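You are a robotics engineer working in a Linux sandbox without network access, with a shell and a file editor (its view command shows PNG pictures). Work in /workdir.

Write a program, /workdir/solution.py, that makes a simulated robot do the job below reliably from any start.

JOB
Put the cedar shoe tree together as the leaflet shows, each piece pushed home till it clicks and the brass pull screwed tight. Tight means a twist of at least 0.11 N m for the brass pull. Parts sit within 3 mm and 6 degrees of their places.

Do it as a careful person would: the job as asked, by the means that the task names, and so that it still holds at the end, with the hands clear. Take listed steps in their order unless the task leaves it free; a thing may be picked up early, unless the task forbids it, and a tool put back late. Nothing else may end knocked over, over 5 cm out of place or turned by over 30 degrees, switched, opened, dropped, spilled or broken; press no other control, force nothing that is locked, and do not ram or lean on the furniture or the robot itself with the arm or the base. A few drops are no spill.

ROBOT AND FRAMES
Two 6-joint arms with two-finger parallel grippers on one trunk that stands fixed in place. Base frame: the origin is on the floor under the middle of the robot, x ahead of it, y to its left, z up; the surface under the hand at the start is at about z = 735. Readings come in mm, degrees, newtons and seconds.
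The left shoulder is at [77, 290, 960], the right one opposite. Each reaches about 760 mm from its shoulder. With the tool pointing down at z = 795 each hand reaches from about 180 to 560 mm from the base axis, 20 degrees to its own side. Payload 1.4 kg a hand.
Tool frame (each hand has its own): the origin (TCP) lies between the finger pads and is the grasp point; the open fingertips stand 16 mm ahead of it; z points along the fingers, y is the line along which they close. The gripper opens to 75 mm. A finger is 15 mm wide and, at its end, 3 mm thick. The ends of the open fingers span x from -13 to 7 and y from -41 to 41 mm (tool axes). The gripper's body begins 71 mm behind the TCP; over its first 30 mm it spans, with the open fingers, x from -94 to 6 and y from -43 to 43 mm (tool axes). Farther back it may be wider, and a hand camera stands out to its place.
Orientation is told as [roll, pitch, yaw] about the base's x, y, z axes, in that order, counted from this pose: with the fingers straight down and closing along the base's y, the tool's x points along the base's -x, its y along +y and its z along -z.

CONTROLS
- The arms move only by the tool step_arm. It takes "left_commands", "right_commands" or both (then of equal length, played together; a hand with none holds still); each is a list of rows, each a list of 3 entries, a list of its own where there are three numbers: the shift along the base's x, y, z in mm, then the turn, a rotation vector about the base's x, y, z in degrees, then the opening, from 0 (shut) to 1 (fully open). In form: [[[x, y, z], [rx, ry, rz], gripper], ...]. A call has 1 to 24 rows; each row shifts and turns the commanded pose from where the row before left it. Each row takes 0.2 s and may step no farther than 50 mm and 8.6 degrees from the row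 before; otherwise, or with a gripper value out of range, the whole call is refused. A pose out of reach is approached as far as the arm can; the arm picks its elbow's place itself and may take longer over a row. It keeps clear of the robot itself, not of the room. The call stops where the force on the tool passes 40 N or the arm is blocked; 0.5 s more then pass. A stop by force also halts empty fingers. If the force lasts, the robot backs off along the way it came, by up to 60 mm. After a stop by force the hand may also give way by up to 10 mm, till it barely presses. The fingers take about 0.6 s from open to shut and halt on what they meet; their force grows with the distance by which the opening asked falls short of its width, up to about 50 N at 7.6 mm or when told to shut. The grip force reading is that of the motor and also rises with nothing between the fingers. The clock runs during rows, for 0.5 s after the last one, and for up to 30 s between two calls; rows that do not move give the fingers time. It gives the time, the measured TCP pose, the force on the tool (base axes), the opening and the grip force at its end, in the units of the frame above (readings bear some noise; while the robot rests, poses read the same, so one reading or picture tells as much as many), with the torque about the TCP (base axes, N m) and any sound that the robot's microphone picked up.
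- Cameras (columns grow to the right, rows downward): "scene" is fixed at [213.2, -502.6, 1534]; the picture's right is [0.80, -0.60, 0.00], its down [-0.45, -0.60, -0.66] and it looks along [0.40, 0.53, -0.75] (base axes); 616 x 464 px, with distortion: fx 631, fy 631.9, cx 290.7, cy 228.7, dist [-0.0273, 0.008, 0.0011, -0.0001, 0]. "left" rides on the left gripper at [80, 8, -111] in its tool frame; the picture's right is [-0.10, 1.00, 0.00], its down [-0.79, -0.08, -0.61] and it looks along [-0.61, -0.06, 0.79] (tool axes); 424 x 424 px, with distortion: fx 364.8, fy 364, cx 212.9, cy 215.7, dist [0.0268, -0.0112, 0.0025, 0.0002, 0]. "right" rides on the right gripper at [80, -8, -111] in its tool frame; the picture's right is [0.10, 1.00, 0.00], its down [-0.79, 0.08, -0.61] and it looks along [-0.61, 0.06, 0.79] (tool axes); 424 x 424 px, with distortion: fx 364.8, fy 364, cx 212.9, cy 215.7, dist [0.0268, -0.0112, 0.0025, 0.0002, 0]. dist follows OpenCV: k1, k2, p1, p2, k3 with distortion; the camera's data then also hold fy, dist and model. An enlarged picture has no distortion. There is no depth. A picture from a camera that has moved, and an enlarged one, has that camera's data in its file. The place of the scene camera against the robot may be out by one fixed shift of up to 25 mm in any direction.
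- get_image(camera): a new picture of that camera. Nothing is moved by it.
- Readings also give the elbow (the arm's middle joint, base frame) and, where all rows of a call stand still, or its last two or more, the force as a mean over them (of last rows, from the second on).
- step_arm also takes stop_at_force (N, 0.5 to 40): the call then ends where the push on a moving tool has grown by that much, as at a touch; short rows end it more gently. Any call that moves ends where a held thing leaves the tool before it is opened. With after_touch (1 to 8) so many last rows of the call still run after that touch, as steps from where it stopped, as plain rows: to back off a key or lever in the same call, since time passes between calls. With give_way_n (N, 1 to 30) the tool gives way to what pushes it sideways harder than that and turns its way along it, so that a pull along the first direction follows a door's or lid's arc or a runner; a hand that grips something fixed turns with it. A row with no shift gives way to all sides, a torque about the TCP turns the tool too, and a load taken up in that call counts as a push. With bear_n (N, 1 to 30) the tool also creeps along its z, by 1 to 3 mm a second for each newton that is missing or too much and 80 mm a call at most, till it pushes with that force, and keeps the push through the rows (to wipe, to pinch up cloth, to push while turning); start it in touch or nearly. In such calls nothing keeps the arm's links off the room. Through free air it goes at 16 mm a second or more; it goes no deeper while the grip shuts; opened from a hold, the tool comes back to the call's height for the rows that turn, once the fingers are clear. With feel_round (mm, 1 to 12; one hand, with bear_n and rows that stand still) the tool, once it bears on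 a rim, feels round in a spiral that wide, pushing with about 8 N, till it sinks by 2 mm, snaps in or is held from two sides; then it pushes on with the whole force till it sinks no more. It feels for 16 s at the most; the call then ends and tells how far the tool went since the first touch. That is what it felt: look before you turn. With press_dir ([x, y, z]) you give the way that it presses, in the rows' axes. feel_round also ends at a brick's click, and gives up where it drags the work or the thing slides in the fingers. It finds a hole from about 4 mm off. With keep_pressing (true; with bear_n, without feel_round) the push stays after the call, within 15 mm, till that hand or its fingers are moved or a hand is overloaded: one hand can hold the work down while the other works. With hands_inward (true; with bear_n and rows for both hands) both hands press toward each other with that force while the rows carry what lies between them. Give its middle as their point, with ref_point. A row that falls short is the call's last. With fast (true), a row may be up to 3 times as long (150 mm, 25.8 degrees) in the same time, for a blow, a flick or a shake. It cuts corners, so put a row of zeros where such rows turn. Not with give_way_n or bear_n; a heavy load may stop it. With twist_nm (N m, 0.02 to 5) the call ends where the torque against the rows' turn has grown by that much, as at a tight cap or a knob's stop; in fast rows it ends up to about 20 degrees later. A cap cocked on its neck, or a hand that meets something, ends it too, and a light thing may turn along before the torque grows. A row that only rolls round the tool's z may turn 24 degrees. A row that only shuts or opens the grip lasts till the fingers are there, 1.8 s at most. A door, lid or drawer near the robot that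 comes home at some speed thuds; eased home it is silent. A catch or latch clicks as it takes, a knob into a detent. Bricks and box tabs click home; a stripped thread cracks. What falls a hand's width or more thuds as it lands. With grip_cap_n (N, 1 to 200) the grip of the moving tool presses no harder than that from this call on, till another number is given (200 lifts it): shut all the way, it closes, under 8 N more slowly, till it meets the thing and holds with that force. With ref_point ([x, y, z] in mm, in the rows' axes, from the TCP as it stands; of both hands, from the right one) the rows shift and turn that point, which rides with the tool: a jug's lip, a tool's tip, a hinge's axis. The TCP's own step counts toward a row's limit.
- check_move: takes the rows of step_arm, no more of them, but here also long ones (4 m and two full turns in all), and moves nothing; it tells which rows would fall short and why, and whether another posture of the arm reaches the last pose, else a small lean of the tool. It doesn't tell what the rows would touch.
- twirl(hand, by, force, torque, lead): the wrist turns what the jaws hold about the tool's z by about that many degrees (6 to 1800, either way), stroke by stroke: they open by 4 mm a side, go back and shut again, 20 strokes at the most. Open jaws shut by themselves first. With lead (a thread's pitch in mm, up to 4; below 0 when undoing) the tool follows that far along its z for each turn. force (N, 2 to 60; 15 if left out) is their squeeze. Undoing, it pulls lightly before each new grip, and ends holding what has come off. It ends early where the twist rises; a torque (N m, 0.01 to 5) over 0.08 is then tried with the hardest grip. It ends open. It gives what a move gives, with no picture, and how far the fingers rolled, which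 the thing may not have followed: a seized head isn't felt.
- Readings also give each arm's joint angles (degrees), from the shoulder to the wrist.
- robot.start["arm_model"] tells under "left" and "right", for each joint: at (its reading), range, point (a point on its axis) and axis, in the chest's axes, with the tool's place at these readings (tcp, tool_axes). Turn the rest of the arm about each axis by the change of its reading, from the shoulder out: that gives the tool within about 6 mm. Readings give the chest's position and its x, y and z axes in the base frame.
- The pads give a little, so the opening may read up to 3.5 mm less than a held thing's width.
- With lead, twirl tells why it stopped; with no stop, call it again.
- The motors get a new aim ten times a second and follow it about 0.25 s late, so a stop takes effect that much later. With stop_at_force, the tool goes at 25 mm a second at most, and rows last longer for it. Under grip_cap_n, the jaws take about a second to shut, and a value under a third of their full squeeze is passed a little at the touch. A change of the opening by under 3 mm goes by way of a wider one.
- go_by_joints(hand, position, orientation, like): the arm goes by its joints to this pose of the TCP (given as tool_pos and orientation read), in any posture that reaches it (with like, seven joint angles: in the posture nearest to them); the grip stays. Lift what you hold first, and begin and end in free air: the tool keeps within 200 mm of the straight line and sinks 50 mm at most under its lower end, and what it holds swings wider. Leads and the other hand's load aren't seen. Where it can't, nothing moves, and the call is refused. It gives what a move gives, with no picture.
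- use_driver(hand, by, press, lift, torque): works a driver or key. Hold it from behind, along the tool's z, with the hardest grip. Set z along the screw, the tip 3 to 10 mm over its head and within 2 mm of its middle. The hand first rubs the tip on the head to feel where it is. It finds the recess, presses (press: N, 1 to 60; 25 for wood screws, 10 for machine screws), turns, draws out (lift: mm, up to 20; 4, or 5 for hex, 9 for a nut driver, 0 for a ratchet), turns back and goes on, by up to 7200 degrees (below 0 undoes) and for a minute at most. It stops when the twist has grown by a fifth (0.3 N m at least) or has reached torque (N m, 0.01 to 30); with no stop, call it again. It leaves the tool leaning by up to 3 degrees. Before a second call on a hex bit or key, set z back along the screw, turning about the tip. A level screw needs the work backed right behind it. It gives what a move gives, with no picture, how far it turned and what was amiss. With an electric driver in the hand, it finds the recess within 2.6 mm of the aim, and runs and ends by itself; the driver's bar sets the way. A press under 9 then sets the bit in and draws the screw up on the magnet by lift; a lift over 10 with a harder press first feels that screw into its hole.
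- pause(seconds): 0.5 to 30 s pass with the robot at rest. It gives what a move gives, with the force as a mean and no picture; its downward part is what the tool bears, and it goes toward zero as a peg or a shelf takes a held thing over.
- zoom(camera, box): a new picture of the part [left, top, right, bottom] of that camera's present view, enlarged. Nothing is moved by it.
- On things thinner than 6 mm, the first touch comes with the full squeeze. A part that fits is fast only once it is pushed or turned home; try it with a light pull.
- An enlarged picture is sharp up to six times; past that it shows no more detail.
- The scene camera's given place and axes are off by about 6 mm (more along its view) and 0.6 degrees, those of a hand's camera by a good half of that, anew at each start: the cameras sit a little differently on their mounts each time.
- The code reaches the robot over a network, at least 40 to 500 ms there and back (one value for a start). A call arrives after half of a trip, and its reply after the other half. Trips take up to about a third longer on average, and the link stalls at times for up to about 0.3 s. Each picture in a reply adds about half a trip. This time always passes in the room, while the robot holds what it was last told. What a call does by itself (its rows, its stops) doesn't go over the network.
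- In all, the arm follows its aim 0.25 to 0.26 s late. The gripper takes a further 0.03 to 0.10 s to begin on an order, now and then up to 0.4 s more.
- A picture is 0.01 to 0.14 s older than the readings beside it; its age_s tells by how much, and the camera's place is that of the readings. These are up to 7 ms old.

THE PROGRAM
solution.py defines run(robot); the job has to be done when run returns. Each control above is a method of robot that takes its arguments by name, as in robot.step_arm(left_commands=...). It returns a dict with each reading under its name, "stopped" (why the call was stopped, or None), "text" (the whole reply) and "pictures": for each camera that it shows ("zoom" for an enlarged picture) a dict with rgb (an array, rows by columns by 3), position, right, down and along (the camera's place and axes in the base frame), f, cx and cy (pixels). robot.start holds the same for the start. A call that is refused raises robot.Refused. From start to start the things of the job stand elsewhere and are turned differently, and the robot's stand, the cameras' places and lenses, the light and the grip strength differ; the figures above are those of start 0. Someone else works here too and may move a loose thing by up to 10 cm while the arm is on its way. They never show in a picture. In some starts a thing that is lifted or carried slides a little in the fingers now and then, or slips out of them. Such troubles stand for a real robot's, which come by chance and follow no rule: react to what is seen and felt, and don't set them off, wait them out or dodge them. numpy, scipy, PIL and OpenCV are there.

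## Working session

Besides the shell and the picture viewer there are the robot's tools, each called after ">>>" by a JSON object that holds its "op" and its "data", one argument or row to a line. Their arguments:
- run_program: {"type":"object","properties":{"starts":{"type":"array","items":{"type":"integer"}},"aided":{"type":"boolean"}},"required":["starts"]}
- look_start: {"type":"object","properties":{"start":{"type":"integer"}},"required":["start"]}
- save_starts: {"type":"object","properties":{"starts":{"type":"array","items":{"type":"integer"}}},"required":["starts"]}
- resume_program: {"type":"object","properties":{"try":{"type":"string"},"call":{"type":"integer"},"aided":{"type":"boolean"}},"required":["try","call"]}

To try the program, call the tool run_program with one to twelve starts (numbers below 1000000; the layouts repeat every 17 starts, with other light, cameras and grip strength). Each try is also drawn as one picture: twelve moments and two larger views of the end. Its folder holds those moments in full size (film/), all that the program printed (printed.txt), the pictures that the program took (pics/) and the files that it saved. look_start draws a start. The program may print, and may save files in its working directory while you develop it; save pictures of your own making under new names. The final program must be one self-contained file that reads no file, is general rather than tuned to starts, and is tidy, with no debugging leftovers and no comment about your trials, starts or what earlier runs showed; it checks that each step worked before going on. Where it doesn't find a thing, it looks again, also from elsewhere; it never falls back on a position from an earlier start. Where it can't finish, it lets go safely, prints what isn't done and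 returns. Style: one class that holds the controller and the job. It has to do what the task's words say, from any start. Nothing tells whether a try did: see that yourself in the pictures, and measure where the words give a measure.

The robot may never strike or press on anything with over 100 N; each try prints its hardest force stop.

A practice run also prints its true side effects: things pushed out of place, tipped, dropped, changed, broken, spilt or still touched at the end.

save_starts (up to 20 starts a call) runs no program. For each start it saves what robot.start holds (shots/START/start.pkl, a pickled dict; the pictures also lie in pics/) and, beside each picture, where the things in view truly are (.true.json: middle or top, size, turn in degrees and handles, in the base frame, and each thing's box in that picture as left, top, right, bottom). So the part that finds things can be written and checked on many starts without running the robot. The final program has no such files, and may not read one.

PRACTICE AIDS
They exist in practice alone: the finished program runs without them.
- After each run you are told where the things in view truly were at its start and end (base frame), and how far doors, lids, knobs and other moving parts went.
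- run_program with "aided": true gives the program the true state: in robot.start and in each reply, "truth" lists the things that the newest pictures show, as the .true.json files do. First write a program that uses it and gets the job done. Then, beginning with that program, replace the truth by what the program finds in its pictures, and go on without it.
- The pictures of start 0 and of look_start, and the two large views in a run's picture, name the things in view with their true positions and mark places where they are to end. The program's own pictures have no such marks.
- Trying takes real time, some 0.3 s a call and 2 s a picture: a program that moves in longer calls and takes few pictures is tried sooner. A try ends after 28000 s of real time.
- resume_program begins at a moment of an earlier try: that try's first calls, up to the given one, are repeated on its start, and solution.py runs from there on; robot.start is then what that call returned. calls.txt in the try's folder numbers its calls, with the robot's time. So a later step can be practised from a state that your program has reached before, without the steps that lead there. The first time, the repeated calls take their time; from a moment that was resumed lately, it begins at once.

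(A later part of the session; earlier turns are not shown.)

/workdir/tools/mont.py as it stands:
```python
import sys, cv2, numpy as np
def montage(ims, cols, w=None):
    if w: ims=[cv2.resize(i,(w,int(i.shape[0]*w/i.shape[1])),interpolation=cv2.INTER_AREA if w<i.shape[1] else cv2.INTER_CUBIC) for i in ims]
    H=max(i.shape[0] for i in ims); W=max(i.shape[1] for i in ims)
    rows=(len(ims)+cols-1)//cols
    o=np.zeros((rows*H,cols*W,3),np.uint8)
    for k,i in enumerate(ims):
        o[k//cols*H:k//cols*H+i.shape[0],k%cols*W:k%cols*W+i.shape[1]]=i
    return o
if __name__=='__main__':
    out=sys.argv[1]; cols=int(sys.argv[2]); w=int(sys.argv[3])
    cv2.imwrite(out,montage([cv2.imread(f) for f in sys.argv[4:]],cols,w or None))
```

```bash
cd /workdir; cat src/04_move.py src/05_job.py
```

```text
    def look(self, arm, *wanted):
        """Takes a picture and follows all parts in it. True if the wanted ones are seen."""
        view, missed = self.picture(arm), False
        if not arm.calibrated and arm.gap > FULL_GAP - 2:
            arm.calibrated = bool(self.track(view, None, view.grippers[arm.name][:4]))
        for thing in self.things:
            needed = any(thing is other for other in wanted)
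            seen = False if thing.pose is None else self.track(view, thing, thing.pieces)
            if seen is None and thing.holes and inverse(self.seen_from(view, thing))[0, 3] < -60:
                seen = self.track(view, thing, thing.holes)
            if seen is False and not thing.holder and (needed or thing.pose is not None):
                seen = self.detect(view, thing)
            missed |= needed and not seen
        return not missed

    # ---- Moving

    def drive(self, paths, **options):
        """Sends the arms through lists of commanded poses, keyed by the arms' names."""
        arms = [arm for arm in self.arms if arm.name in paths]
        rows = {arm.name: [] for arm in arms}
        for poses in zip(*(paths[arm.name] for arm in arms)):
            steps = [stride(arm.command, pose) for arm, pose in zip(arms, poses)]
            count = 1 + int(max(max(np.linalg.norm(step[:3]) / 49, np.linalg.norm(step[3:]) / 8.4)
                                for step in steps))
            for arm, pose, step in zip(arms, poses, steps):
                row = [(step[:3] / count).tolist(), (step[3:] / count).tolist(), arm.opening]
                rows[arm.name] += [row] * count
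                arm.command = pose
        for first in range(0, len(rows[arms[0].name]), 24):
            commands = {name + "_commands": row[first:first + 24] for name, row in rows.items()}
            if self.sense(self.robot.step_arm(**commands, **options))["stopped"]:
                for arm in arms:
                    arm.command = arm.read
                return False
        return True

    def commands(self, arm, poses, loads=None):
        """Commands that take the tool through true poses, allowing for friction and for loads."""
        q, path = arm.q + arm.offsets, []
        for index, pose in enumerate(poses):
            before, q = q, joints_for(arm, pose, q)[0]
            arm.way = np.clip((q - before) / 0.04, -1, 1)
            arm.aim = q - arm.offsets + arm.sag + FRICTION * arm.way
            if loads is not None:
                force, point = loads[index]
                wrench = np.r_[np.degrees(force), np.cross(point - pose[:3, 3], force)] / 1000
                arm.aim = arm.aim + np.degrees(forward(arm, q)[1].T @ wrench / STIFFNESS)
            path.append(forward(arm, arm.aim)[0])
        return path

    def move(self, arm, *goals, speed=40.0, corrections=0, free=True):
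        """Moves in straight lines through true poses; speed is in mm a row."""
        start = before = self.tool(arm)
        poses = []
        for goal in goals:
            step = stride(start, goal)
            length = max(np.linalg.norm(step[:3]), 6 * np.linalg.norm(step[3:]))
            if length < 0.01:
                continue
            shares = list(np.linspace(0, 1, 2 + int(length / speed))[1:])
            poses += [between(start, goal, share) for share in shares]
            before, start = poses[-2] if len(poses) > 1 else start, goal
        if np.linalg.norm(stride(before, goals[-1])[:3]) > 12:
            poses.insert(-1, between(before, goals[-1], 0.75))
        path = self.commands(arm, poses or [start])
        if not self.drive({arm.name: path + path[-1:] * 2}):
            raise Trouble(f"the {arm.name} hand met something on its way")
        miss = stride(self.tool(arm), goals[-1])
        if free and np.linalg.norm(miss[:3]) < 12:
            lag = np.clip(arm.aim - arm.q - FRICTION * arm.way, -2.5, 2.5)
            arm.sag = arm.sag + 0.5 * np.abs(arm.way) * (lag - arm.sag)
        if corrections and (np.linalg.norm(miss[:3]) > 1.0 or np.linalg.norm(miss[3:]) > 0.5):
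            return self.move(arm, goals[-1], corrections=corrections - 1)
        return np.linalg.norm(miss[:3])

    def travel(self, arm, goal, height=100.0, **options):
        """Moves to a pose with the tool this high over the table, turning as the wrist allows."""
        start, level = self.tool(arm), TABLE + height
        if np.linalg.norm(stride(start, goal)[:2]) < 25 and np.abs(stride(start, goal)[3:]).max() < 30:
            return self.move(arm, goal, **options)
        first, last = [shifted(pose, (0, 0, max(0.0, level - pose[2, 3]))) for pose in (start, goal)]
        q_first, q_last = joints_for(arm, first, arm.q)[0], self.posture(arm, last)[0]
        route = []
        for share in np.linspace(0, 1, 2 + int(np.abs(q_last - q_first).max() / 30)):
            pose = forward(arm, q_first + share * (q_last - q_first))[0]
            pose[:3, 3] = between(first, last, share)[:3, 3]
            route.append(pose)
        return self.move(arm, *route[:-1], last, goal, **options)

    def set_gap(self, arm, gap, rows=1, **options):
        arm.opening = float(np.clip(gap / FULL_GAP, 0, 1))
        self.drive({arm.name: [arm.command] * rows}, **options)

    def posture(self, arm, pose, margin=0.0):
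        """The joint angles for a pose, with the elbow up, and by how much they miss it."""
        toward = pose[:2, 3] - arm.points[0, :2]
        bearing = np.degrees(np.arctan2(toward[1], toward[0]))
        roll = (heading(pose @ DOWN) - bearing + 180) % 360 - 180
        signs = np.sign([arm.axes[0, 2], -arm.axes[5] @ arm.zero_pose[:3, 2]])
        seed = np.array([signs[0] * bearing, 40, 110, 30, 90, signs[1] * np.clip(roll, -100, 100)])
        return joints_for(arm, pose, seed, margin)

    def reachable(self, arm, pose):
        """Whether the arm reaches a pose with room to spare, clear of the robot's shelf."""
        hand = apply(pose, HAND)
        if ((hand[:, 0] < SHELF[0]) & (hand[:, 2] < SHELF[1])).any():
            return False
        return self.posture(arm, pose, np.array([6, 6, 22, 6, 6, 6]))[1] < 0.5

    # ---- Finding and handling parts

    def lookout(self, arm, spot, height=340.0):
        """A pose from which the arm's camera sees a spot on the table above the fingertips."""
        toward = np.subtract(spot, arm.points[0, :2])
        bearing = np.degrees(np.arctan2(toward[1], toward[0]))
        back = max(np.linalg.norm(toward) - 190, 130)
        lean = np.degrees(np.arctan2(back, height)) - 24
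        camera = frame((*spot, TABLE + height), (0, 0, bearing)) @ frame((-back, 0, 0), (0, -lean, 0))
        return camera @ DOWN @ frame((-80, 0, 111))

    def park(self, arm):
        side = np.sign(arm.points[0, 1])
        self.travel(arm, hand_pose((300, side * 300, TABLE + 190), 0, 5), height=170)

    def survey(self, wanted):
        """Looks over the table, from one place after another, till these things are found."""
        for name, spot in LOOKOUTS:
            arm = self.left if name == "left" else self.right
            if arm.calibrated and all(thing.pose is not None for thing in wanted):
                continue
            if any(thing.holder is arm for thing in self.things):
                continue
            other = self.right if arm is self.left else self.left
            if abs(other.read[1, 3]) < 200:
                self.park(other)
            arm.opening = 1.0
            self.travel(arm, self.lookout(arm, spot), height=170)
            self.look(arm, *self.things)
        for thing in wanted:
            if thing.pose is None:
                raise Trouble(f"the {thing.name} is not to be found")

    def plan_grasp(self, arm, thing, grip):
        """The reachable grasp nearest to the wanted one: a turn of the thing's frame that makes no
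        difference to its shape, the tool's pose in that frame, and that pose squared up."""
        options = [(lean, roll, yaw, turn) for lean in grip.leans for roll in range(-20, 21, 4)
                   for yaw in grip.yaws for turn in grip.turns]
        options.sort(key=lambda o: abs(o[0] - grip.leans[0]) + 1.5 * abs(o[1])
                     + abs(o[2] - grip.yaws[0]) + o[3] / 12)
        for lean, roll, yaw, turn in options:
            turn, grasp = frame(turn=(0, 0, turn)), hand_pose(grip.tip, yaw, lean, roll)
            pose = self.where(thing) @ turn @ grasp
            if self.reachable(arm, pose) and self.reachable(arm, pose @ frame(HOVER)):
                return Record(turn=turn, pose=turn @ grasp,
                              square=hand_pose(grip.tip, grip.yaws[0], lean))
        raise Trouble(f"the {thing.name} is out of reach")

    def close_in(self, arm, thing, grip):
        """Brings the open fingers round a thing. None if it is no longer where it was."""
        grasp, planned = self.plan_grasp(arm, thing, grip), self.where(thing)
        arm.opening = 1.0
        for back in HOVER, (0, 0, -grip.clearance):
            self.travel(arm, self.where(thing) @ grasp.pose @ frame(back))
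            if not self.look(arm, thing):
                thing.pose = None
                return None
            moved = twist(planned, self.where(thing))
            if np.linalg.norm(moved[:3]) > 30 or abs(moved[5]) > 10:
                return None
        arm.opening = grip.gap / FULL_GAP
        goal = self.where(thing) @ grasp.pose
        self.move(arm, goal @ frame((0, 0, -grip.clearance + 5)))
        self.move(arm, goal, speed=15, corrections=2)
        return grasp

    def pick(self, arm, thing, grip):
        """Finds a thing, grips it and sees how it sits in the fingers."""
        for _ in range(6):
            if thing.pose is None:
                self.survey([thing])
            grasp = self.close_in(arm, thing, grip)
            if grasp is None:
                continue
            lying = self.where(thing)
            self.set_gap(arm, 0, grip_cap_n=grip.force)
            if abs(arm.gap - grip.width) < 5:
                miss = twist(lying @ grasp.turn @ grasp.square, self.tool(arm)) * [1, 0, 1, 0, 1, 0]
                thing.holder, thing.pose = arm, inverse(nudged(grasp.square, miss))
                self.doubt(thing, 1.0, 1.5, afresh=True)
                if self.look(arm, thing):
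                    return
            self.lay(thing, lying, 10.0, 10.0)
            self.set_gap(arm, grip.gap)
            self.move(arm, self.tool(arm) @ frame(HOVER))
        raise Trouble(f"the {thing.name} could not be gripped")

    def bring(self, thing, pose):
        """The tool pose that puts a held thing at this pose."""
        return pose @ inverse(thing.pose)

    def carry(self, thing, pose, lift=60.0):
        """Carries a held thing to a pose."""
        arm = thing.holder
        up = shifted(self.tool(arm), (0, 0, lift))
        goal = self.bring(thing, pose)
        self.move(arm, up, shifted(goal, (0, 0, up[2, 3] - goal[2, 3])), goal, speed=30)

    def put_down(self, thing, pose, gap=FULL_GAP):
        arm = thing.holder
        self.carry(thing, shifted(pose, (0, 0, 10)))
        if not self.look(arm, thing):
            raise Trouble(f"the {thing.name} slipped out")
        self.move(arm, self.bring(thing, shifted(pose, (0, 0, -2))), speed=6, free=False)
        self.release(thing, gap)

    def release(self, thing, gap):
        arm = thing.holder
        self.lay(thing, self.where(thing))
        self.set_gap(arm, gap)
        self.move(arm, self.tool(arm) @ frame((0, 0, -55)), speed=20)
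        arm.opening = 1.0
        self.move(arm, self.tool(arm) @ frame((25, 0, -40)))
        return self.look(arm, thing)
```

```bash
cd /workdir; cat src/dev.py; for i in 1 2 3 4 5; do echo "--- x$i"; cat src/x$i.py; done; cat tools/build.sh tools/show.sh tools/offline.py; cat src/shapes.txt | cut -c1-200 | head -40
```

```text
# ======== development harness (not part of the final program)
import pickle, os, sys, time, traceback, copy
np.set_printoptions(suppress=True, linewidth=200, precision=1)
TRUE = {'cedar toe block': ('toe', 78.3, (58, 13, 26)), 'cedar side wing': ('wing', -40.7, (51, -27.4, 24)),
        'cedar heel block': ('heel', -113.5, (-31.4, 1.4, 25))}
class Proxy:
    Refused = None
    def __init__(s, robot, n=0):
        s.r = robot; s.start = robot.start; s.n = n; s.Refused = robot.Refused; s.truth = {}; s.log = []; s.last = robot.start
    def __getattr__(s, name):
        f = getattr(s.r, name)
        def call(**kw):
            out = f(**kw); s.n += 1
            if 't' in out: s.last = out
            s.any = out
            for t in out.get('truth') or []: s.truth[t['name']] = t
            lines = [l for l in out.get('text', '').split('\n') if not l.startswith(('t:', 'left_', 'right_', 'chest', 'left joints', 'right joints', 'Picture', 'picture'))]
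            if name not in ('get_image', 'zoom') and (lines or out['stopped']): print(f'  [{s.n}] {name}:', ' | '.join(lines)[:400], out['stopped'] or '')
            s.log.append((name, kw, {k: v for k, v in out.items() if k != 'pictures'}))
            return out
        return call
class Dev(ShoeTreeJob):
    def say(s, *a): print(f'[{s.robot.n}]', *a)
    def point(s, name):
        d = {k: v for k, v in s.__dict__.items() if k not in ('robot', 'shots', 'view')}
        pickle.dump((s.robot.n, d), open(f'cp_{name}.pkl', 'wb')); s.say('CHECKPOINT', name, 't', s.robot.last['t'])
    def picture(s, arm, *a, **k):
        s.flush(); before = pickle.dumps({k: v for k, v in s.__dict__.items() if k not in ('robot', 'shots', 'view')})
        v = super().picture(arm, *a, **k); r = s.robot.any
        pic = list(r['pictures'].values())[0]
        s.view = (v, pic['rgb'], s.robot.n); v.notes = []
        pickle.dump((before, r), open(f'v{s.robot.n:03d}.pkl', 'wb'))
        return v
    def sense(s, reply):
        s.flush(); return super().sense(reply)
    def flush(s):
        if getattr(s, 'view', None) is None: return
        v, rgb, n = s.view; s.view = None
        im = np.ascontiguousarray(rgb[..., ::-1])
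        for t in s.things + [None]:
            if t is not None and t.pose is None: continue
            for part in (t.pieces if t else v.grippers[v.arm.name][:2]):
                P, _ = outline(v, part, s.seen_from(v, t), 7)
                for p in project(v, P):
                    if abs(p).max() < 2000: cv2.circle(im, tuple(np.round(p * 4).astype(int).tolist()), 2, (0, 255, 0) if t else (255, 255, 0), -1, cv2.LINE_AA, 2)
        cv2.putText(im, f'{n} {v.arm.name}', (4, 14), 0, 0.5, (255, 0, 0), 1, cv2.LINE_AA)
        cv2.imwrite(f'o{n:03d}.jpg', im)
    def fit(s, view, thing, *a, **k):
        f = super().fit(view, thing, *a, **k); view.lastfit = f; view.notes.append(round(float(f.quality),2)); return f
    def track(s, view, thing, *a, **k):
        view.notes=[]; old = s.seen_from(view, thing); r = super().track(view, thing, *a, **k); f = view.lastfit
        if r is not None or getattr(thing,'holder',None): s.say(f'track {view.arm.name} {thing.name if thing else "fingers"}{" held" if thing and thing.holder else ""}: {r} q={view.notes} shown={f.shown:.2f} n={f.count}', twist(old, s.seen_from(view, thing)) if r else '', s.versus(thing) if r else '')
        return r
    def detect(s, view, thing, *a, **k):
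        r = super().detect(view, thing, *a, **k)
        if r or thing.pose is not None: s.say(f'detect {view.arm.name} {thing.name}: {r}', (s.where(thing)[:3, 3], round(heading(s.where(thing)))) if r else '', s.versus(thing) if r else '')
        return r
    def versus(s, thing):
        if thing is None: return ''
        for k, (n, dy, c) in TRUE.items():
            if getattr(s, n) is thing and k in s.robot.truth:
                t = s.robot.truth[k]; W = s.where(thing)
                return f"vs truth {apply(W, c) - t['centre']} "
        return ''
    def move(s, arm, *goals, **k):
        r = super().move(arm, *goals, **k)
        if s.__dict__.get('said') != s.robot.n: s.said = s.robot.n; s.say(f'move {arm.name} to {goals[-1][:3, 3]} miss {stride(goals[-1], s.tool(arm))}')
        return r
    def set_gap(s, arm, gap, **k):
        super().set_gap(arm, gap, **k); s.say(f'gap {arm.name} {gap} -> {arm.gap} force {s.robot.last[arm.name + "_grip_force"]}')
    def scene(s, spot=None, half=70):
        p = s.robot.get_image(camera='scene')['pictures']['scene'] if not hasattr(s, 'scenecam') else s.scenecam
        s.scenecam = {k: v for k, v in p.items() if k != 'rgb'}
        if spot is not None:
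            d = np.subtract(spot, p['position']); z = d @ p['along']; u = p['cx'] + p['f'] * (d @ p['right']) / z; v = p['cy'] + p['f'] * (d @ p['down']) / z
            u = int(np.clip(u, half, 616 - half)); v = int(np.clip(v, half * .75 + 1, 463 - half * .75))
            im = s.robot.zoom(camera='scene', box=[u - half, int(v - half * .75), u + half, int(v + half * .75)])['pictures']['zoom']['rgb']
            cv2.imwrite(f'o{s.robot.n:03d}.jpg', im[..., ::-1])
def boot(robot, path=None):
    if path is None: return Dev(Proxy(robot))
    n, d = pickle.load(open(path, 'rb')); job = Dev.__new__(Dev); job.__dict__.update(d); job.robot = Proxy(robot, n)
    return job
def run(robot):
    job = boot(robot, globals().get('RESUME'))
    try: experiment(job)
    except Exception: traceback.print_exc(file=sys.stdout)
    job.flush(); pickle.dump(job.robot.log, open('log.pkl', 'wb')); job.point('end')
--- x1
def experiment(j):
    j.survey(j.things); j.point('surveyed')
    j.park(j.left)
    j.pick(j.right, j.toe, TOE_GRIP)
    j.put_down(j.toe, on_table(335, -20, -75)); j.point('toe')
    j.pick(j.right, j.wing, WING_GRIP); j.point('wing')
    j.carry(j.wing, j.where(j.toe) @ frame((0, -22, 3)))
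    j.look(j.right, j.wing, j.toe); j.point('near')
--- x2
RESUME='/workdir/runs/009_start2/cp_toe.pkl'
def rel(j):
    r=twist(j.where(j.toe), j.where(j.wing)); j.say('REL wing', r); return r
def experiment(j):
    R=j.right; R.sag[:]=0
    j.pick(R, j.wing, WING_GRIP); j.point('wing')
    j.carry(j.wing, j.where(j.toe) @ frame((0, -24, 8)))
    j.look(R, j.wing, j.toe); rel(j)
    j.move(R, j.bring(j.wing, j.where(j.toe) @ frame((0, -17, 2.5))), speed=8, corrections=3)
    j.look(R, j.wing, j.toe); rel(j); j.point('near')
    j.move(R, j.bring(j.wing, j.where(j.toe) @ frame((0, -17, -1))), speed=8, free=False)
    j.look(R, j.wing, j.toe); rel(j)
    j.lay(j.wing, j.where(j.wing))
    j.set_gap(R, R.gap+6, rows=3)
    j.move(R, shifted(j.tool(R),(0,0,55)), speed=12)
    j.look(R, j.wing, j.toe); rel(j); j.point('set')
    R.opening=0
    j.move(R, j.where(j.toe) @ hand_pose((42,-68,50),180,20,0), j.where(j.toe) @ hand_pose((42,-68,5),180,20,0), speed=12, corrections=1)
    j.look(R, j.wing, j.toe); rel(j); j.point('beside')
    for y in (-56,-51,-46,-41):
        j.move(R, j.where(j.toe) @ hand_pose((42,y,5),180,20,0), speed=2, free=False)
        j.doubt(j.wing,4,3); j.doubt(j.toe,2,2)
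        j.look(R, j.wing, j.toe); rel(j)
    j.point('pushed')
--- x3
RESUME='/workdir/runs/010_start2/cp_pushed.pkl'
def rel(j):
    r=twist(j.where(j.toe), j.where(j.wing)); j.say('REL wing', r); return r
def experiment(j):
    R=j.right
    j.move(R, j.tool(R)@frame((0,0,0)), shifted(j.where(j.toe) @ hand_pose((42,-50,5),180,20,0),(0,0,0)), j.where(j.toe) @ hand_pose((42,-50,60),180,20,0))
    R.opening=1
    G=hand_pose((8,-5,6),180,20,0)
    j.move(R, j.where(j.toe) @ G @ frame((0,0,-60)))
    j.doubt(j.wing,2,2); j.doubt(j.toe,2,2); j.look(R, j.wing, j.toe); rel(j)
    j.move(R, j.where(j.toe) @ G, speed=10, corrections=1)
    j.look(R, j.wing, j.toe); rel(j); j.point('round')
    for f in 5,10,15,20,25,30,40,60:
        j.set_gap(R,0,grip_cap_n=f,rows=3)
        if j.clicks: break
    j.doubt(j.wing,2,2); j.doubt(j.toe,2,2); j.look(R, j.wing, j.toe); rel(j); j.point('squeezed')
    j.set_gap(R,75); j.move(R, j.tool(R)@frame((0,0,-60)))
    j.doubt(j.wing,2,2); j.doubt(j.toe,2,2); j.look(R, j.wing, j.toe); rel(j)
--- x4
RESUME='/workdir/runs/011_start2/cp_end.pkl'
def experiment(j):
    np.set_printoptions(precision=2,formatter={'float':lambda v:'%6.2f'%v})
    R=j.right
    j.move(R, shifted(j.tool(R),(0,0,20)))
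    q0=joints_for(R,R.command,R.q)[0]
    def go(dq,n=1,still=2,tag=''):
        a=R.command; b=forward(R,q0+dq)[0]
        j.drive({'right':[between(a,b,(i+1)/n) for i in range(n)]+[b]*still})
        print(tag,'cmd',dq,'lag',q0+dq-R.q, 'F',np.array(j.robot.last['right_force']))
    for k in range(3): go(np.zeros(6),tag='still')
    for k in (1,2,3):
        for v in (.4,.8,1.2,1.6,1.2,.8,.4,0):
            go(np.eye(6)[k]*v)
        print()
    for n in (1,6):
        for v in (1,0,1,0):
            go(v*np.array([1,-1,1.5,-1,1,1]),n=n,tag=str(n))
        go(np.zeros(6),tag='s')
        print()
--- x5
RESUME='/workdir/runs/011_start2/cp_end.pkl'
def rel(j,t):
    T=inverse(j.where(j.toe))@j.where(t); r=np.r_[apply(T,[53.5,0,0]),np.degrees(T[1:3,0])]; j.say('REL tip,yaw,pitch', r); return r
def experiment(j):
    R,L=j.right,j.left
    j.toe.pieces=j.toe.pieces+j.wing.pieces; j.wing.pose=None; j.things=[t for t in j.things if t is not j.wing]
    for t in j.tubes: t.yaws=range(-180,0,6); t.pose=t.pose@frame(turn=(0,0,180)); j.doubt(t,5,5,afresh=True)
    j.park(R)
    t=j.tubes[1]
    j.pick(L,t,TUBE_GRIP); j.point('tube')
    seat=lambda d,z=14: j.where(j.toe)@frame((d-53.5,1,z))
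    j.carry(t,seat(-30,30),lift=40)
    j.look(L,t,j.toe); rel(j,t); j.point('behind')
    j.move(L,j.bring(t,seat(-8)),speed=10,corrections=2)
    j.look(L,t,j.toe); rel(j,t); j.point('before')
    j.close_in(R,j.toe,HOLD_GRIP); j.set_gap(R,0,grip_cap_n=35); j.doubt(j.toe,1.5,1.5)
    j.look(R,j.toe,t); rel(j,t)
    j.look(L,t,j.toe); rel(j,t); j.point('held')
#!/bin/sh
# usage: build.sh [dev files...]  -> solution.py
cd /workdir
cat src/00_head.py src/shapes.txt src/02_helpers.py src/03_core.py src/04_move.py src/05_job.py "$@" > ${OUT:-solution.py}
#!/bin/sh
# show.sh rundir first last cols width
cd /workdir; f=""; for i in $1/o*.jpg; do n=$(basename $i .jpg | tr -d o); if [ $(expr $n + 0) -ge ${2:-0} ] && [ $(expr $n + 0) -le ${3:-9999} ]; then f="$f $i"; fi; done
python3 tools/mont.py scratch/a.png ${4:-4} ${5:-424} $f
import sys,pickle,json,time,importlib.util,subprocess,os
import numpy as np,cv2
sys.path.insert(0,'tools'); from mont import montage
np.set_printoptions(suppress=True,linewidth=200,precision=1)
subprocess.run('tools/build.sh',env=dict(os.environ,OUT='scratch/sol.py'),check=True)
sys.path.insert(0,'scratch'); import sol; from sol import *
class Fake:
    def __init__(s,st): s.start=st; s.reply=st
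    def get_image(s,camera): return s.reply
def draw(job,view,rgb,things,k=1):
    im=cv2.resize(np.ascontiguousarray(rgb[...,::-1]),None,fx=k,fy=k)
    for t in things:
        if t is not None and t.pose is None: continue
        pieces=t.pieces if t else view.grippers[view.arm.name][:2]
        for part in pieces:
            P,n=outline(view,part,job.seen_from(view,t),4)
            for p in project(view,P):
                if abs(p).max()<2000: cv2.circle(im,tuple(np.round(((p+.5)*k-.5)*4).astype(int)),3,(0,255,0) if t else (255,255,0),-1,cv2.LINE_AA,2)
    return im
def replay(path):
    before,r=pickle.load(open(path,'rb')); job=ShoeTreeJob.__new__(ShoeTreeJob); job.__dict__.update(pickle.loads(before))
    refresh(job); job.robot=Fake(r); name=list(r['pictures'])[0]; arm=getattr(job,name); view=job.picture(arm)
    return job,view,r['pictures'][name]['rgb']

def refresh(job):
    new=ShoeTreeJob(Fake(pickle.load(open('shots/2/start.pkl','rb'))))
    for t in job.things:
        n=[o for o in new.things if o.name==t.name][0]
        merged=len(t.pieces)>1 and t.name=='toe block'
        for k,v in n.__dict__.items():
            if k not in('pose','holder') : setattr(t,k,v)
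        if merged: t.pieces=t.pieces+new.wing.pieces
TOE_CORNERS = """
0,23.7,0 0,-15,0 0,26.1,31.1 0,25.7,36.4 0,-15,51.9 0,10.5,52 15.8,3.2,52.2 30.9,35,0 26.4,1.1,49.2
42.6,37.8,0 35.2,36.3,13.4 44.2,36.6,18.6 35.5,35.8,19.6 46.6,38.3,12.5 55.7,38.1,0 57.7,37.4,12.5
56.5,35,18 59.9,-15,33.5 69.8,35.1,0 70.9,34.3,12.3 70.6,30.9,17.8 82.5,30.5,0 84.1,29.2,12.3
84.5,24.3,19.1 93.9,24.7,0 102.4,19.3,0 96.3,22.9,12.7 102.7,-15,18.5 97,17.5,19.5 95.4,-15,22
96.6,3.7,25.9 109.5,13.6,0 113.5,3.9,0 114.7,-5.6,0 107.1,-15,0 114.7,-7.8,5.2 106.7,-15,10.5
111,-11.3,11.7 113,10.2,12.9 105.7,16.4,14.3 106.2,-15,14.7 111.7,-10,16.1 114.3,5.1,18.3
107.4,11,19.2 112.6,-6,19.3 112.9,-0.8,20.6 106.7,2.1,22.9 117.9,-2.2,5.1 117.7,4.3,7.5
115.8,-5.4,16 117.5,-0.5,16.6"""
WING_CORNERS = """
0,-35.2,0 0,-16,0 0,-35.7,18.8 0,-34.3,30.1 0,-32.4,34.4 0,-16,48.6 12.5,-37.6,0 11.5,-16,45.7
23.5,-39.5,0 20.9,-39.4,13.4 18.1,-38.2,21 19.9,-35.3,29 23.3,-16,42.4 33,-40.7,0 30.4,-40.9,12.2
28,-39.8,18.9 29.2,-36.1,25.8 41.4,-40.7,0 39.5,-41.2,11.5 38.6,-39.9,17.3 38.8,-36,22.9 48.5,-40,0
49.1,-40,10.6 49.1,-38.4,15.8 48.9,-34.9,20.5 49.5,-16,34.6 56.4,-38.3,0 59.3,-37.4,9.8
59.1,-36,14.5 67.5,-35,0 69.6,-34.1,9.2 68.8,-33.4,13.5 68.9,-30.1,18.2 78.8,-30.7,0 79,-30.6,8.4
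77.9,-30.2,12.7 78,-26.6,18 88.3,-26.1,0 93.7,-23,6.8 87.1,-26.9,7.5 86.5,-26.5,12.5
94.3,-22.3,12.7 93.3,-20.7,16.9 86.1,-23.4,17.7 90.7,-16,21.8 95.9,-21.8,0 100.6,-18.7,0
104.4,-16,0 104.2,-16,9.4 100.2,-18.6,11.9 103.6,-16,14 99.1,-18.4,15.6 101.4,-16,16.7
96.7,-16,19.5"""
HEEL_CORNERS = """
-57.3,6.8,0 -58.3,0,0 -57.1,-7.1,0 -57.8,8.7,8 -58.9,1.6,8 -58.6,-6.1,8 -55.9,-10.8,8 -55.1,12.3,28
-57.7,6.2,28 -58.6,0.4,28 -58,-4.8,28 -56,-10.1,28 -55.8,6.3,39 -57.3,0,39 -55.5,-7.1,39
-49.9,17.3,0 -54.4,12.6,0 -53.6,-13.3,0 -48.3,-18.3,0 -46.9,20.1,8 -52.5,15.8,8 -52.8,-15.2,8
-46.3,-20.2,8 -45,21.3,17 -49.5,18.7,17 -53.6,14.9,17 -53.9,-14.3,17 -49,-18.7,17 -50.1,17.4,28
-51.3,-16.1,28 -49.5,15.9,39 -53.9,11.7,39 -52.1,-13.1,39 -49.2,-16.1,39 -45.5,16.4,50
-50.4,12.2,50 -53.3,7.1,50 -54.7,-0.1,50 -53.1,-7.5,50 -49.4,-12.8,50 -45,-16.3,50 -42.6,21.9,0
-42.1,-21.6,0 -35.5,-23.6,0 -38.2,23.9,8 -36.4,-24.1,8 -39.3,23.6,17 -44.7,-21.3,17 -39.5,-23.4,17
-36.4,24,28 -43.9,21.5,28 -43.8,-21.2,28 -35.1,-23.9,28 -36.1,22.8,39 -43.7,19.7,39 -45,-18.7,39
-37.6,-21.9,39 -40.1,19.2,50 -40.3,-18.6,50 -34.2,24.3,0 -25.9,-25.1,0 -27.2,26,8 -25.5,-25.7,8
-31.1,25.7,17 -30.6,-25.4,17 -27.2,25.4,28 -25,-25.3,28 -26.6,24,39 -26.1,-23.9,39 -33,21,50
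-34.2,-20.3,50 -25.3,-21.6,50 -25,25.4,0 -18.8,26.5,17 -17,-26.7,17 -15.5,25.5,28 -23.8,22.1,50
-13.6,25.3,0 -13.6,-25.8,0 -14.3,26.2,8 -13.6,-26.5,8 -13.5,-25.9,28 -11.8,22.3,50 -13.5,-22.3,50
0,23.8,0 0,-26,0 0,24.4,8 0,-26.6,8 0,24.7,17 0,-26.9,17 0,24,28 0,-26.2,28 0,-24.7,39 0,21.4,50
0,-22.6,50"""
```

```bash
cd /workdir; cat scratch/t9.py scratch/t2.py scratch/t3.py; ls runs/014_start2 | head -50; cat runs/014_start2/printed.txt | tail -60
```

```text
__import__('sys').path.insert(0,'tools')
from offline import *
ims=[]
for f in sys.argv[1:]:
    job,view,rgb=replay(f); arm=view.arm; job.picture=lambda a:view
    of=ShoeTreeJob.fit
    def fit(s,v,t,p,*a):
        r=of(s,v,t,p,*a)
        if r.count>15: print('   ',t.name if t else 'fingers',p[0].material,round(r.quality,2),round(r.shown,2),r.count, twist(a[0],r.pose) if r.quality else '')
        return r
    ShoeTreeJob.fit=fit; print(f)
    if '84' in f: job.doubt(job.tubes[0],4,1); job.doubt(job.tubes[1],4,1)
    job.look(arm); ShoeTreeJob.fit=of; k=5; x0,y0=(170,50)
    im=cv2.resize(np.ascontiguousarray(((rgb/255)**.7*255).astype(np.uint8)[...,::-1]),None,fx=k,fy=k,interpolation=cv2.INTER_CUBIC)
    P=lambda p:tuple(np.round((p+.5)*k-.5).astype(int).tolist())
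    for t in job.tubes:
        if t.pose is None: continue
        pts,n=outline(view,t.pieces[0],job.seen_from(view,t),3); px=project(view,pts)
        off,found=find_edges(view,px,n,'brass',4)
        for p,nn,o,fd in zip(px,n,off,found):
            if abs(p).max()<1000:
                cv2.circle(im,P(p),1,(0,255,0),-1)
                if fd: cv2.circle(im,P(p+nn*o),1,(255,0,255),-1)
    a=np.radians(np.arange(0,360,20))
    for z in 14,36:
        for p in project(view,apply(job.seen_from(view,job.toe),np.c_[0*a,1+4.7*np.cos(a),z+4.7*np.sin(a)])):
            if abs(p).max()<1000: cv2.circle(im,P(p),1,(255,255,0),-1)
    ims.append(im[y0*k:(y0+290)*k,(x0+15)*k:(x0+95)*k])
cv2.imwrite('scratch/a.png',np.hstack(ims))
__import__('sys').path.insert(0,'tools')
from offline import *
st=pickle.load(open('shots/6/start.pkl','rb')); job=ShoeTreeJob(Fake(st))
arm=job.right
for q in([0,40,120,30,90,0],[0,60,60,80,90,0],[0,70,40,88,90,0],[0,80,20,88,90,0],[0,40,120,30,90,50],[-30,40,120,30,90,0]):
    T=forward(arm,np.array(q,float))[0]; print(q,T[:3,3],T[:3,2],heading(T@DOWN))
def truth(s):
    T={}
    for c in('scene','left','right'):
        for t in json.load(open(f'shots/{s}/pics/000_{c}.true.json'))['things']: T[t['name']]=t
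    P={}
    for n,k,dy,c in(('toe','cedar toe block',78.3,(58,13,0)),('wing','cedar side wing',-40.7,(51,-27.4,0)),('heel','cedar heel block',-113.5,(-31.4,1.4,0)),('rest','tube rest',0,(0,0,0)),('pull','brass pull',0,(0,0,0))):
        t=T[k]; P[n]=on_table(*t['centre'][:2],t['yaw']+dy)@frame(-np.array(c))
    return P
if __name__=='__main__':
  for s in range(17):
    P=truth(s); out=[]
    for n,arm,tip,yaw,leans in(('toe',job.right,(37,11.5,6),180,(25,)),('wing',job.right,(33,-28.5,15),180,(20,)),('heel',job.left,(-25,0,12),0,(25,)),('rest',job.left,(-10,20,9),0,(25,)),('rest',job.left,(-10,-20,9),0,(25,))):
        ok=[]
        for lean in leans:
            for roll in sorted(range(-30,31,3),key=abs):
                G=P[n]@hand_pose(tip,yaw,lean,roll)
                if job.reachable(arm,G) and job.reachable(arm,G@frame((25,0,-95))): ok.append((lean,roll)); break
        out.append(f'{n} {ok}')
    print(s,*out)
__import__('sys').path.insert(0,'tools'); __import__('sys').path.insert(0,'scratch')
from t2 import *
import itertools
L,R=job.left,job.right
def keyposes():
    tube=hand_pose((0,0,-8),0,25)
    return [('toe',R,hand_pose((37,11.5,6),180,25)),('wing',R,hand_pose((33,-45,15),180,20)),('back',L,hand_pose((40,42,11),0,25,-22)),
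      ('push',R,hand_pose((38,-52,11),180,25,-10)),('hold',R,hand_pose((85,0,4),180,35)),('tube0',L,frame((-80,1,14))@tube),('tube1',L,frame((-40,1,36))@tube),
      ('heel0',L,frame((-105,0,0))@hand_pose((-25,0,12),0,20)),('pull',L,hand_pose((-82,0,62),0,0)),('pullup',L,hand_pose((-82,0,130),0,0))]
for n,a,p in keyposes(): print(n,(p@[0,0,-100,1])[:3])
for th in(-105,-90,-75,-60,-45):
    print(th)
    for x in range(250,440,20):
        print(x,' '.join('%-6s'%next((n for n,a,p in keyposes() if not job.reachable(a,on_table(x,y,th)@p)),'.') for y in range(-240,161,40)))
calls.txt
cp_before.pkl
cp_behind.pkl
cp_end.pkl
cp_held.pkl
cp_tube.pkl
film
film.png
log.pkl
o082.jpg
o084.jpg
o087.jpg
o089.jpg
o091.jpg
o097.jpg
o099.jpg
o103.jpg
o105.jpg
o107.jpg
o113.jpg
o114.jpg
pics
printed.txt
solution.py
v082.pkl
v084.pkl
v087.pkl
v089.pkl
v091.pkl
v097.pkl
v099.pkl
v103.pkl
v105.pkl
v107.pkl
v113.pkl
v114.pkl
[82] track left toe block: True q=[0.98] shown=0.37 n=158 [ 3.5  0.6 -0.5  0.5 -0.6 -0.3] vs truth [-3.4  6.5  0. ] 
[82] track left heel block: True q=[1.0] shown=0.25 n=53 [ 0.9 -0.2  0.5  0.2  0.1  0.3] vs truth [-2.7  6.4  0. ] 
[82] track left first tube: True q=[0.68, 0.68] shown=1.00 n=132 [-2.1  0.6  0.4  0.1 -0.1  0.6] 
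[82] track left second tube: True q=[0.7, 0.7] shown=1.00 n=129 [-1.8  0.9  0.1  0.  -0.1  0.6] 
[83] move left to [449.4 -40.9 797.6] miss [ 1.5  1.9  0.5 -0.1  0.1  0. ]
[84] track left toe block: True q=[0.98] shown=0.25 n=138 [ 0.8  0.7 -0.6  0.1 -0.2  0.2] vs truth [-3.6  6.8  0. ] 
[84] track left first tube: True q=[0.79, 0.79] shown=0.97 n=144 [-0.1  0.4  0.2  0.  -0.1  0. ] 
[84] track left second tube: False q=[0.65, 0.65] shown=1.00 n=144  
[84] detect left second tube: False  
[85] move left to [298.6 300.  940.9] miss [ 0.7  0.8  1.8 -0.2 -0.2  0.3]
[86] move right to [ 342.2 -221.3  984.9] miss [-0.2 -1.3 -2.6  0.   0.2  0.2]
[87] track right toe block: True q=[0.94] shown=0.42 n=142 [ 3.  -0.7 -0.8 -0.1 -0.3 -0.3] vs truth [-4.2  6.8  0. ] 
[87] track right heel block: True q=[0.86] shown=0.74 n=67 [-0.1 -0.   0.5  0.1  0.  -0.1] vs truth [-3.   5.8  0. ] 
[87] track right first tube: True q=[0.84, 0.86] shown=1.00 n=92 [ 0.1 -0.  -0.2 -0.   0.1 -0.1] 
[87] detect right second tube: True (array([454.3, -68.2, 753. ]), -80) 
[88] move left to [442.    0.2 840.8] miss [ 1.3  0.7 -1.1  0.  -0.2  0.1]
[89] track left toe block: True q=[1.0] shown=0.35 n=152 [-0.1 -1.5 -0.7 -0.1  0.  -0.2] vs truth [-4.5  6.7  0. ] 
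[89] track left heel block: True q=[1.0] shown=0.26 n=55 [ 0.2 -0.   0.1  0.   0.   0.1] vs truth [-3.1  5.9  0. ] 
[89] track left first tube: True q=[0.62, 0.78] shown=1.00 n=132 [-0.7  0.   0.2  0.  -0.1  0.1] 
[89] track left second tube: True q=[0.56, 0.75] shown=1.00 n=129 [-1.1 -0.5  0.1  0.  -0.   0.2] 
[90] move left to [448.6 -40.5 797.6] miss [ 1.4  1.  -3.3 -0.3  0.1 -0.2]
[91] track left toe block: True q=[1.0] shown=0.22 n=125 [ 0.7  0.5  0.3  0.1 -0.1  0.1] vs truth [-4.4  6.6  0. ] 
[91] track left first tube: True q=[0.76, 0.7] shown=0.91 n=133 [-0.   0.2  0.  -0.  -0.  -0. ] 
[91] track left second tube: True q=[0.74, 0.73] shown=1.00 n=141 [-0.1 -0.   0.   0.  -0.   0.1] 
[92] move left to [448.9 -42.2 792.9] miss [ 1.1  0.5 -0.7 -0.1  0.2 -0.2]
[95] move left to [451.1 -54.  760. ] miss [-0.3 -0.1  0.3  0.1 -0.1 -0. ]
[96] gap left 0 -> 7.8 force 47.1
[97] track left first tube: True q=[0.64, 0.94] shown=0.91 n=124 [ 4.2  0.2 -1.7 -0.1  0.1 -0.2] 
[97] track left second tube held: True q=[0.58, 0.8] shown=0.53 n=69 [ 4.9  0.3 -0.6  0.  -0.5  0.5] 
[97] CHECKPOINT tube t 136.9
[98] move left to [315.5  80.1 774. ] miss [ 1.6  0.9  0.5  0.2 -0.   0.4]
[99] track left second tube held: True q=[0.7, 0.66] shown=0.55 n=70 [-0.5 -0.   0.4  0.   0.1  0.1] 
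[99] REL tip,yaw,pitch [-31.3   2.6  30.8   0.4  -0.2]
[99] CHECKPOINT behind t 140.4
[102] move left to [321.1  58.2 757.6] miss [0.  0.1 0.1 0.  0.2 0.3]
[103] track left second tube held: True q=[0.73, 0.8] shown=0.54 n=68 [-0.2 -0.2 -0.9  0.   1.  -0.2] 
[103] REL tip,yaw,pitch [-8.5  0.4 12.   0.1 -1.1]
[103] CHECKPOINT before t 144.8
[104] move right to [ 382.  -181.   816.6] miss [ 0.6 -1.6  1.4 -0.5 -0.1  0.2]
[105] track right toe block: True q=[0.77, 0.78] shown=0.62 n=186 [ 0.5 -1.3  0.  -0.4 -0.3 -0.2] vs truth [-4.4  6.6  0. ] 
[105] track right heel block: False q=[0.25, 0.4] shown=0.33 n=42  
[105] detect right heel block: False  
[105] track right first tube: False q=[0.32, 0.39] shown=0.28 n=37  
[105] detect right first tube: False  
[105] track right second tube held: None q=[0.0] shown=0.00 n=0  
[106] move right to [ 371.4 -139.   798.2] miss [-0.9 -1.9  1.  -0.1 -0.2  0.1]
[107] track right toe block: True q=[0.75, 0.75] shown=0.61 n=212 [ 0.1  0.1  0.6  0.1 -0.1  0. ] vs truth [-4.4  6.6  0. ] 
[107] track right second tube held: None q=[0.0] shown=0.00 n=0  
[108] move right to [ 370.8 -136.3  794.1] miss [-0.5 -0.3  1.1 -0.1 -0.1  0.1]
[111] move right to [ 363.7 -108.5  753.1] miss [ 1.1  0.1  0.3  0.  -0.1  0. ]
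  [112] step_arm: stopped in row 1 (right hand): the held thing left the tool; the commanded pose is now the measured one stopped in row 1 (right hand): the held thing left the tool; the commanded pose is now the measured one
[112] gap right 0 -> 0.0 force 9.9
[113] track right toe block: False q=[0.08, 0.42] shown=0.31 n=101  
[113] detect right toe block: False  
[113] track right second tube held: None q=[0.0] shown=0.00 n=0  
[113] REL tip,yaw,pitch [-23.1  -5.4   5.9   0.3  -4.1]
[114] track left second tube held: True q=[0.72, 0.71] shown=0.54 n=69 [-0.   0.  -0.1 -0.  -0.   0. ] 
[114] REL tip,yaw,pitch [-23.3  -6.    5.7   0.4  -4.1]
[114] CHECKPOINT held t 161.1
[114] CHECKPOINT end t 161.1
```

View /workdir/start0/pics/000_scene.png

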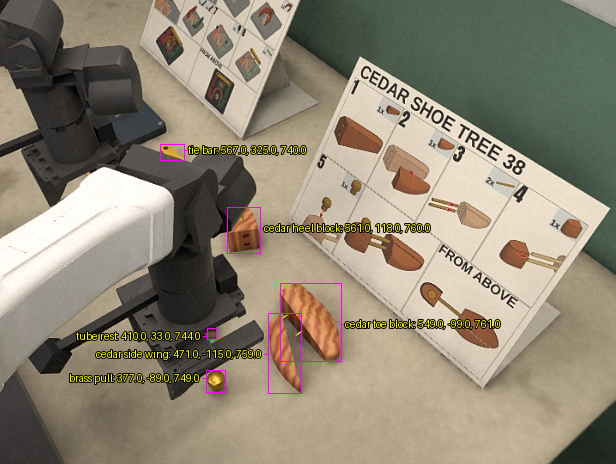

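```bash
cd /workdir; tools/show.sh runs/014_start2 91 107 3 500
```

```text
(no output)
```

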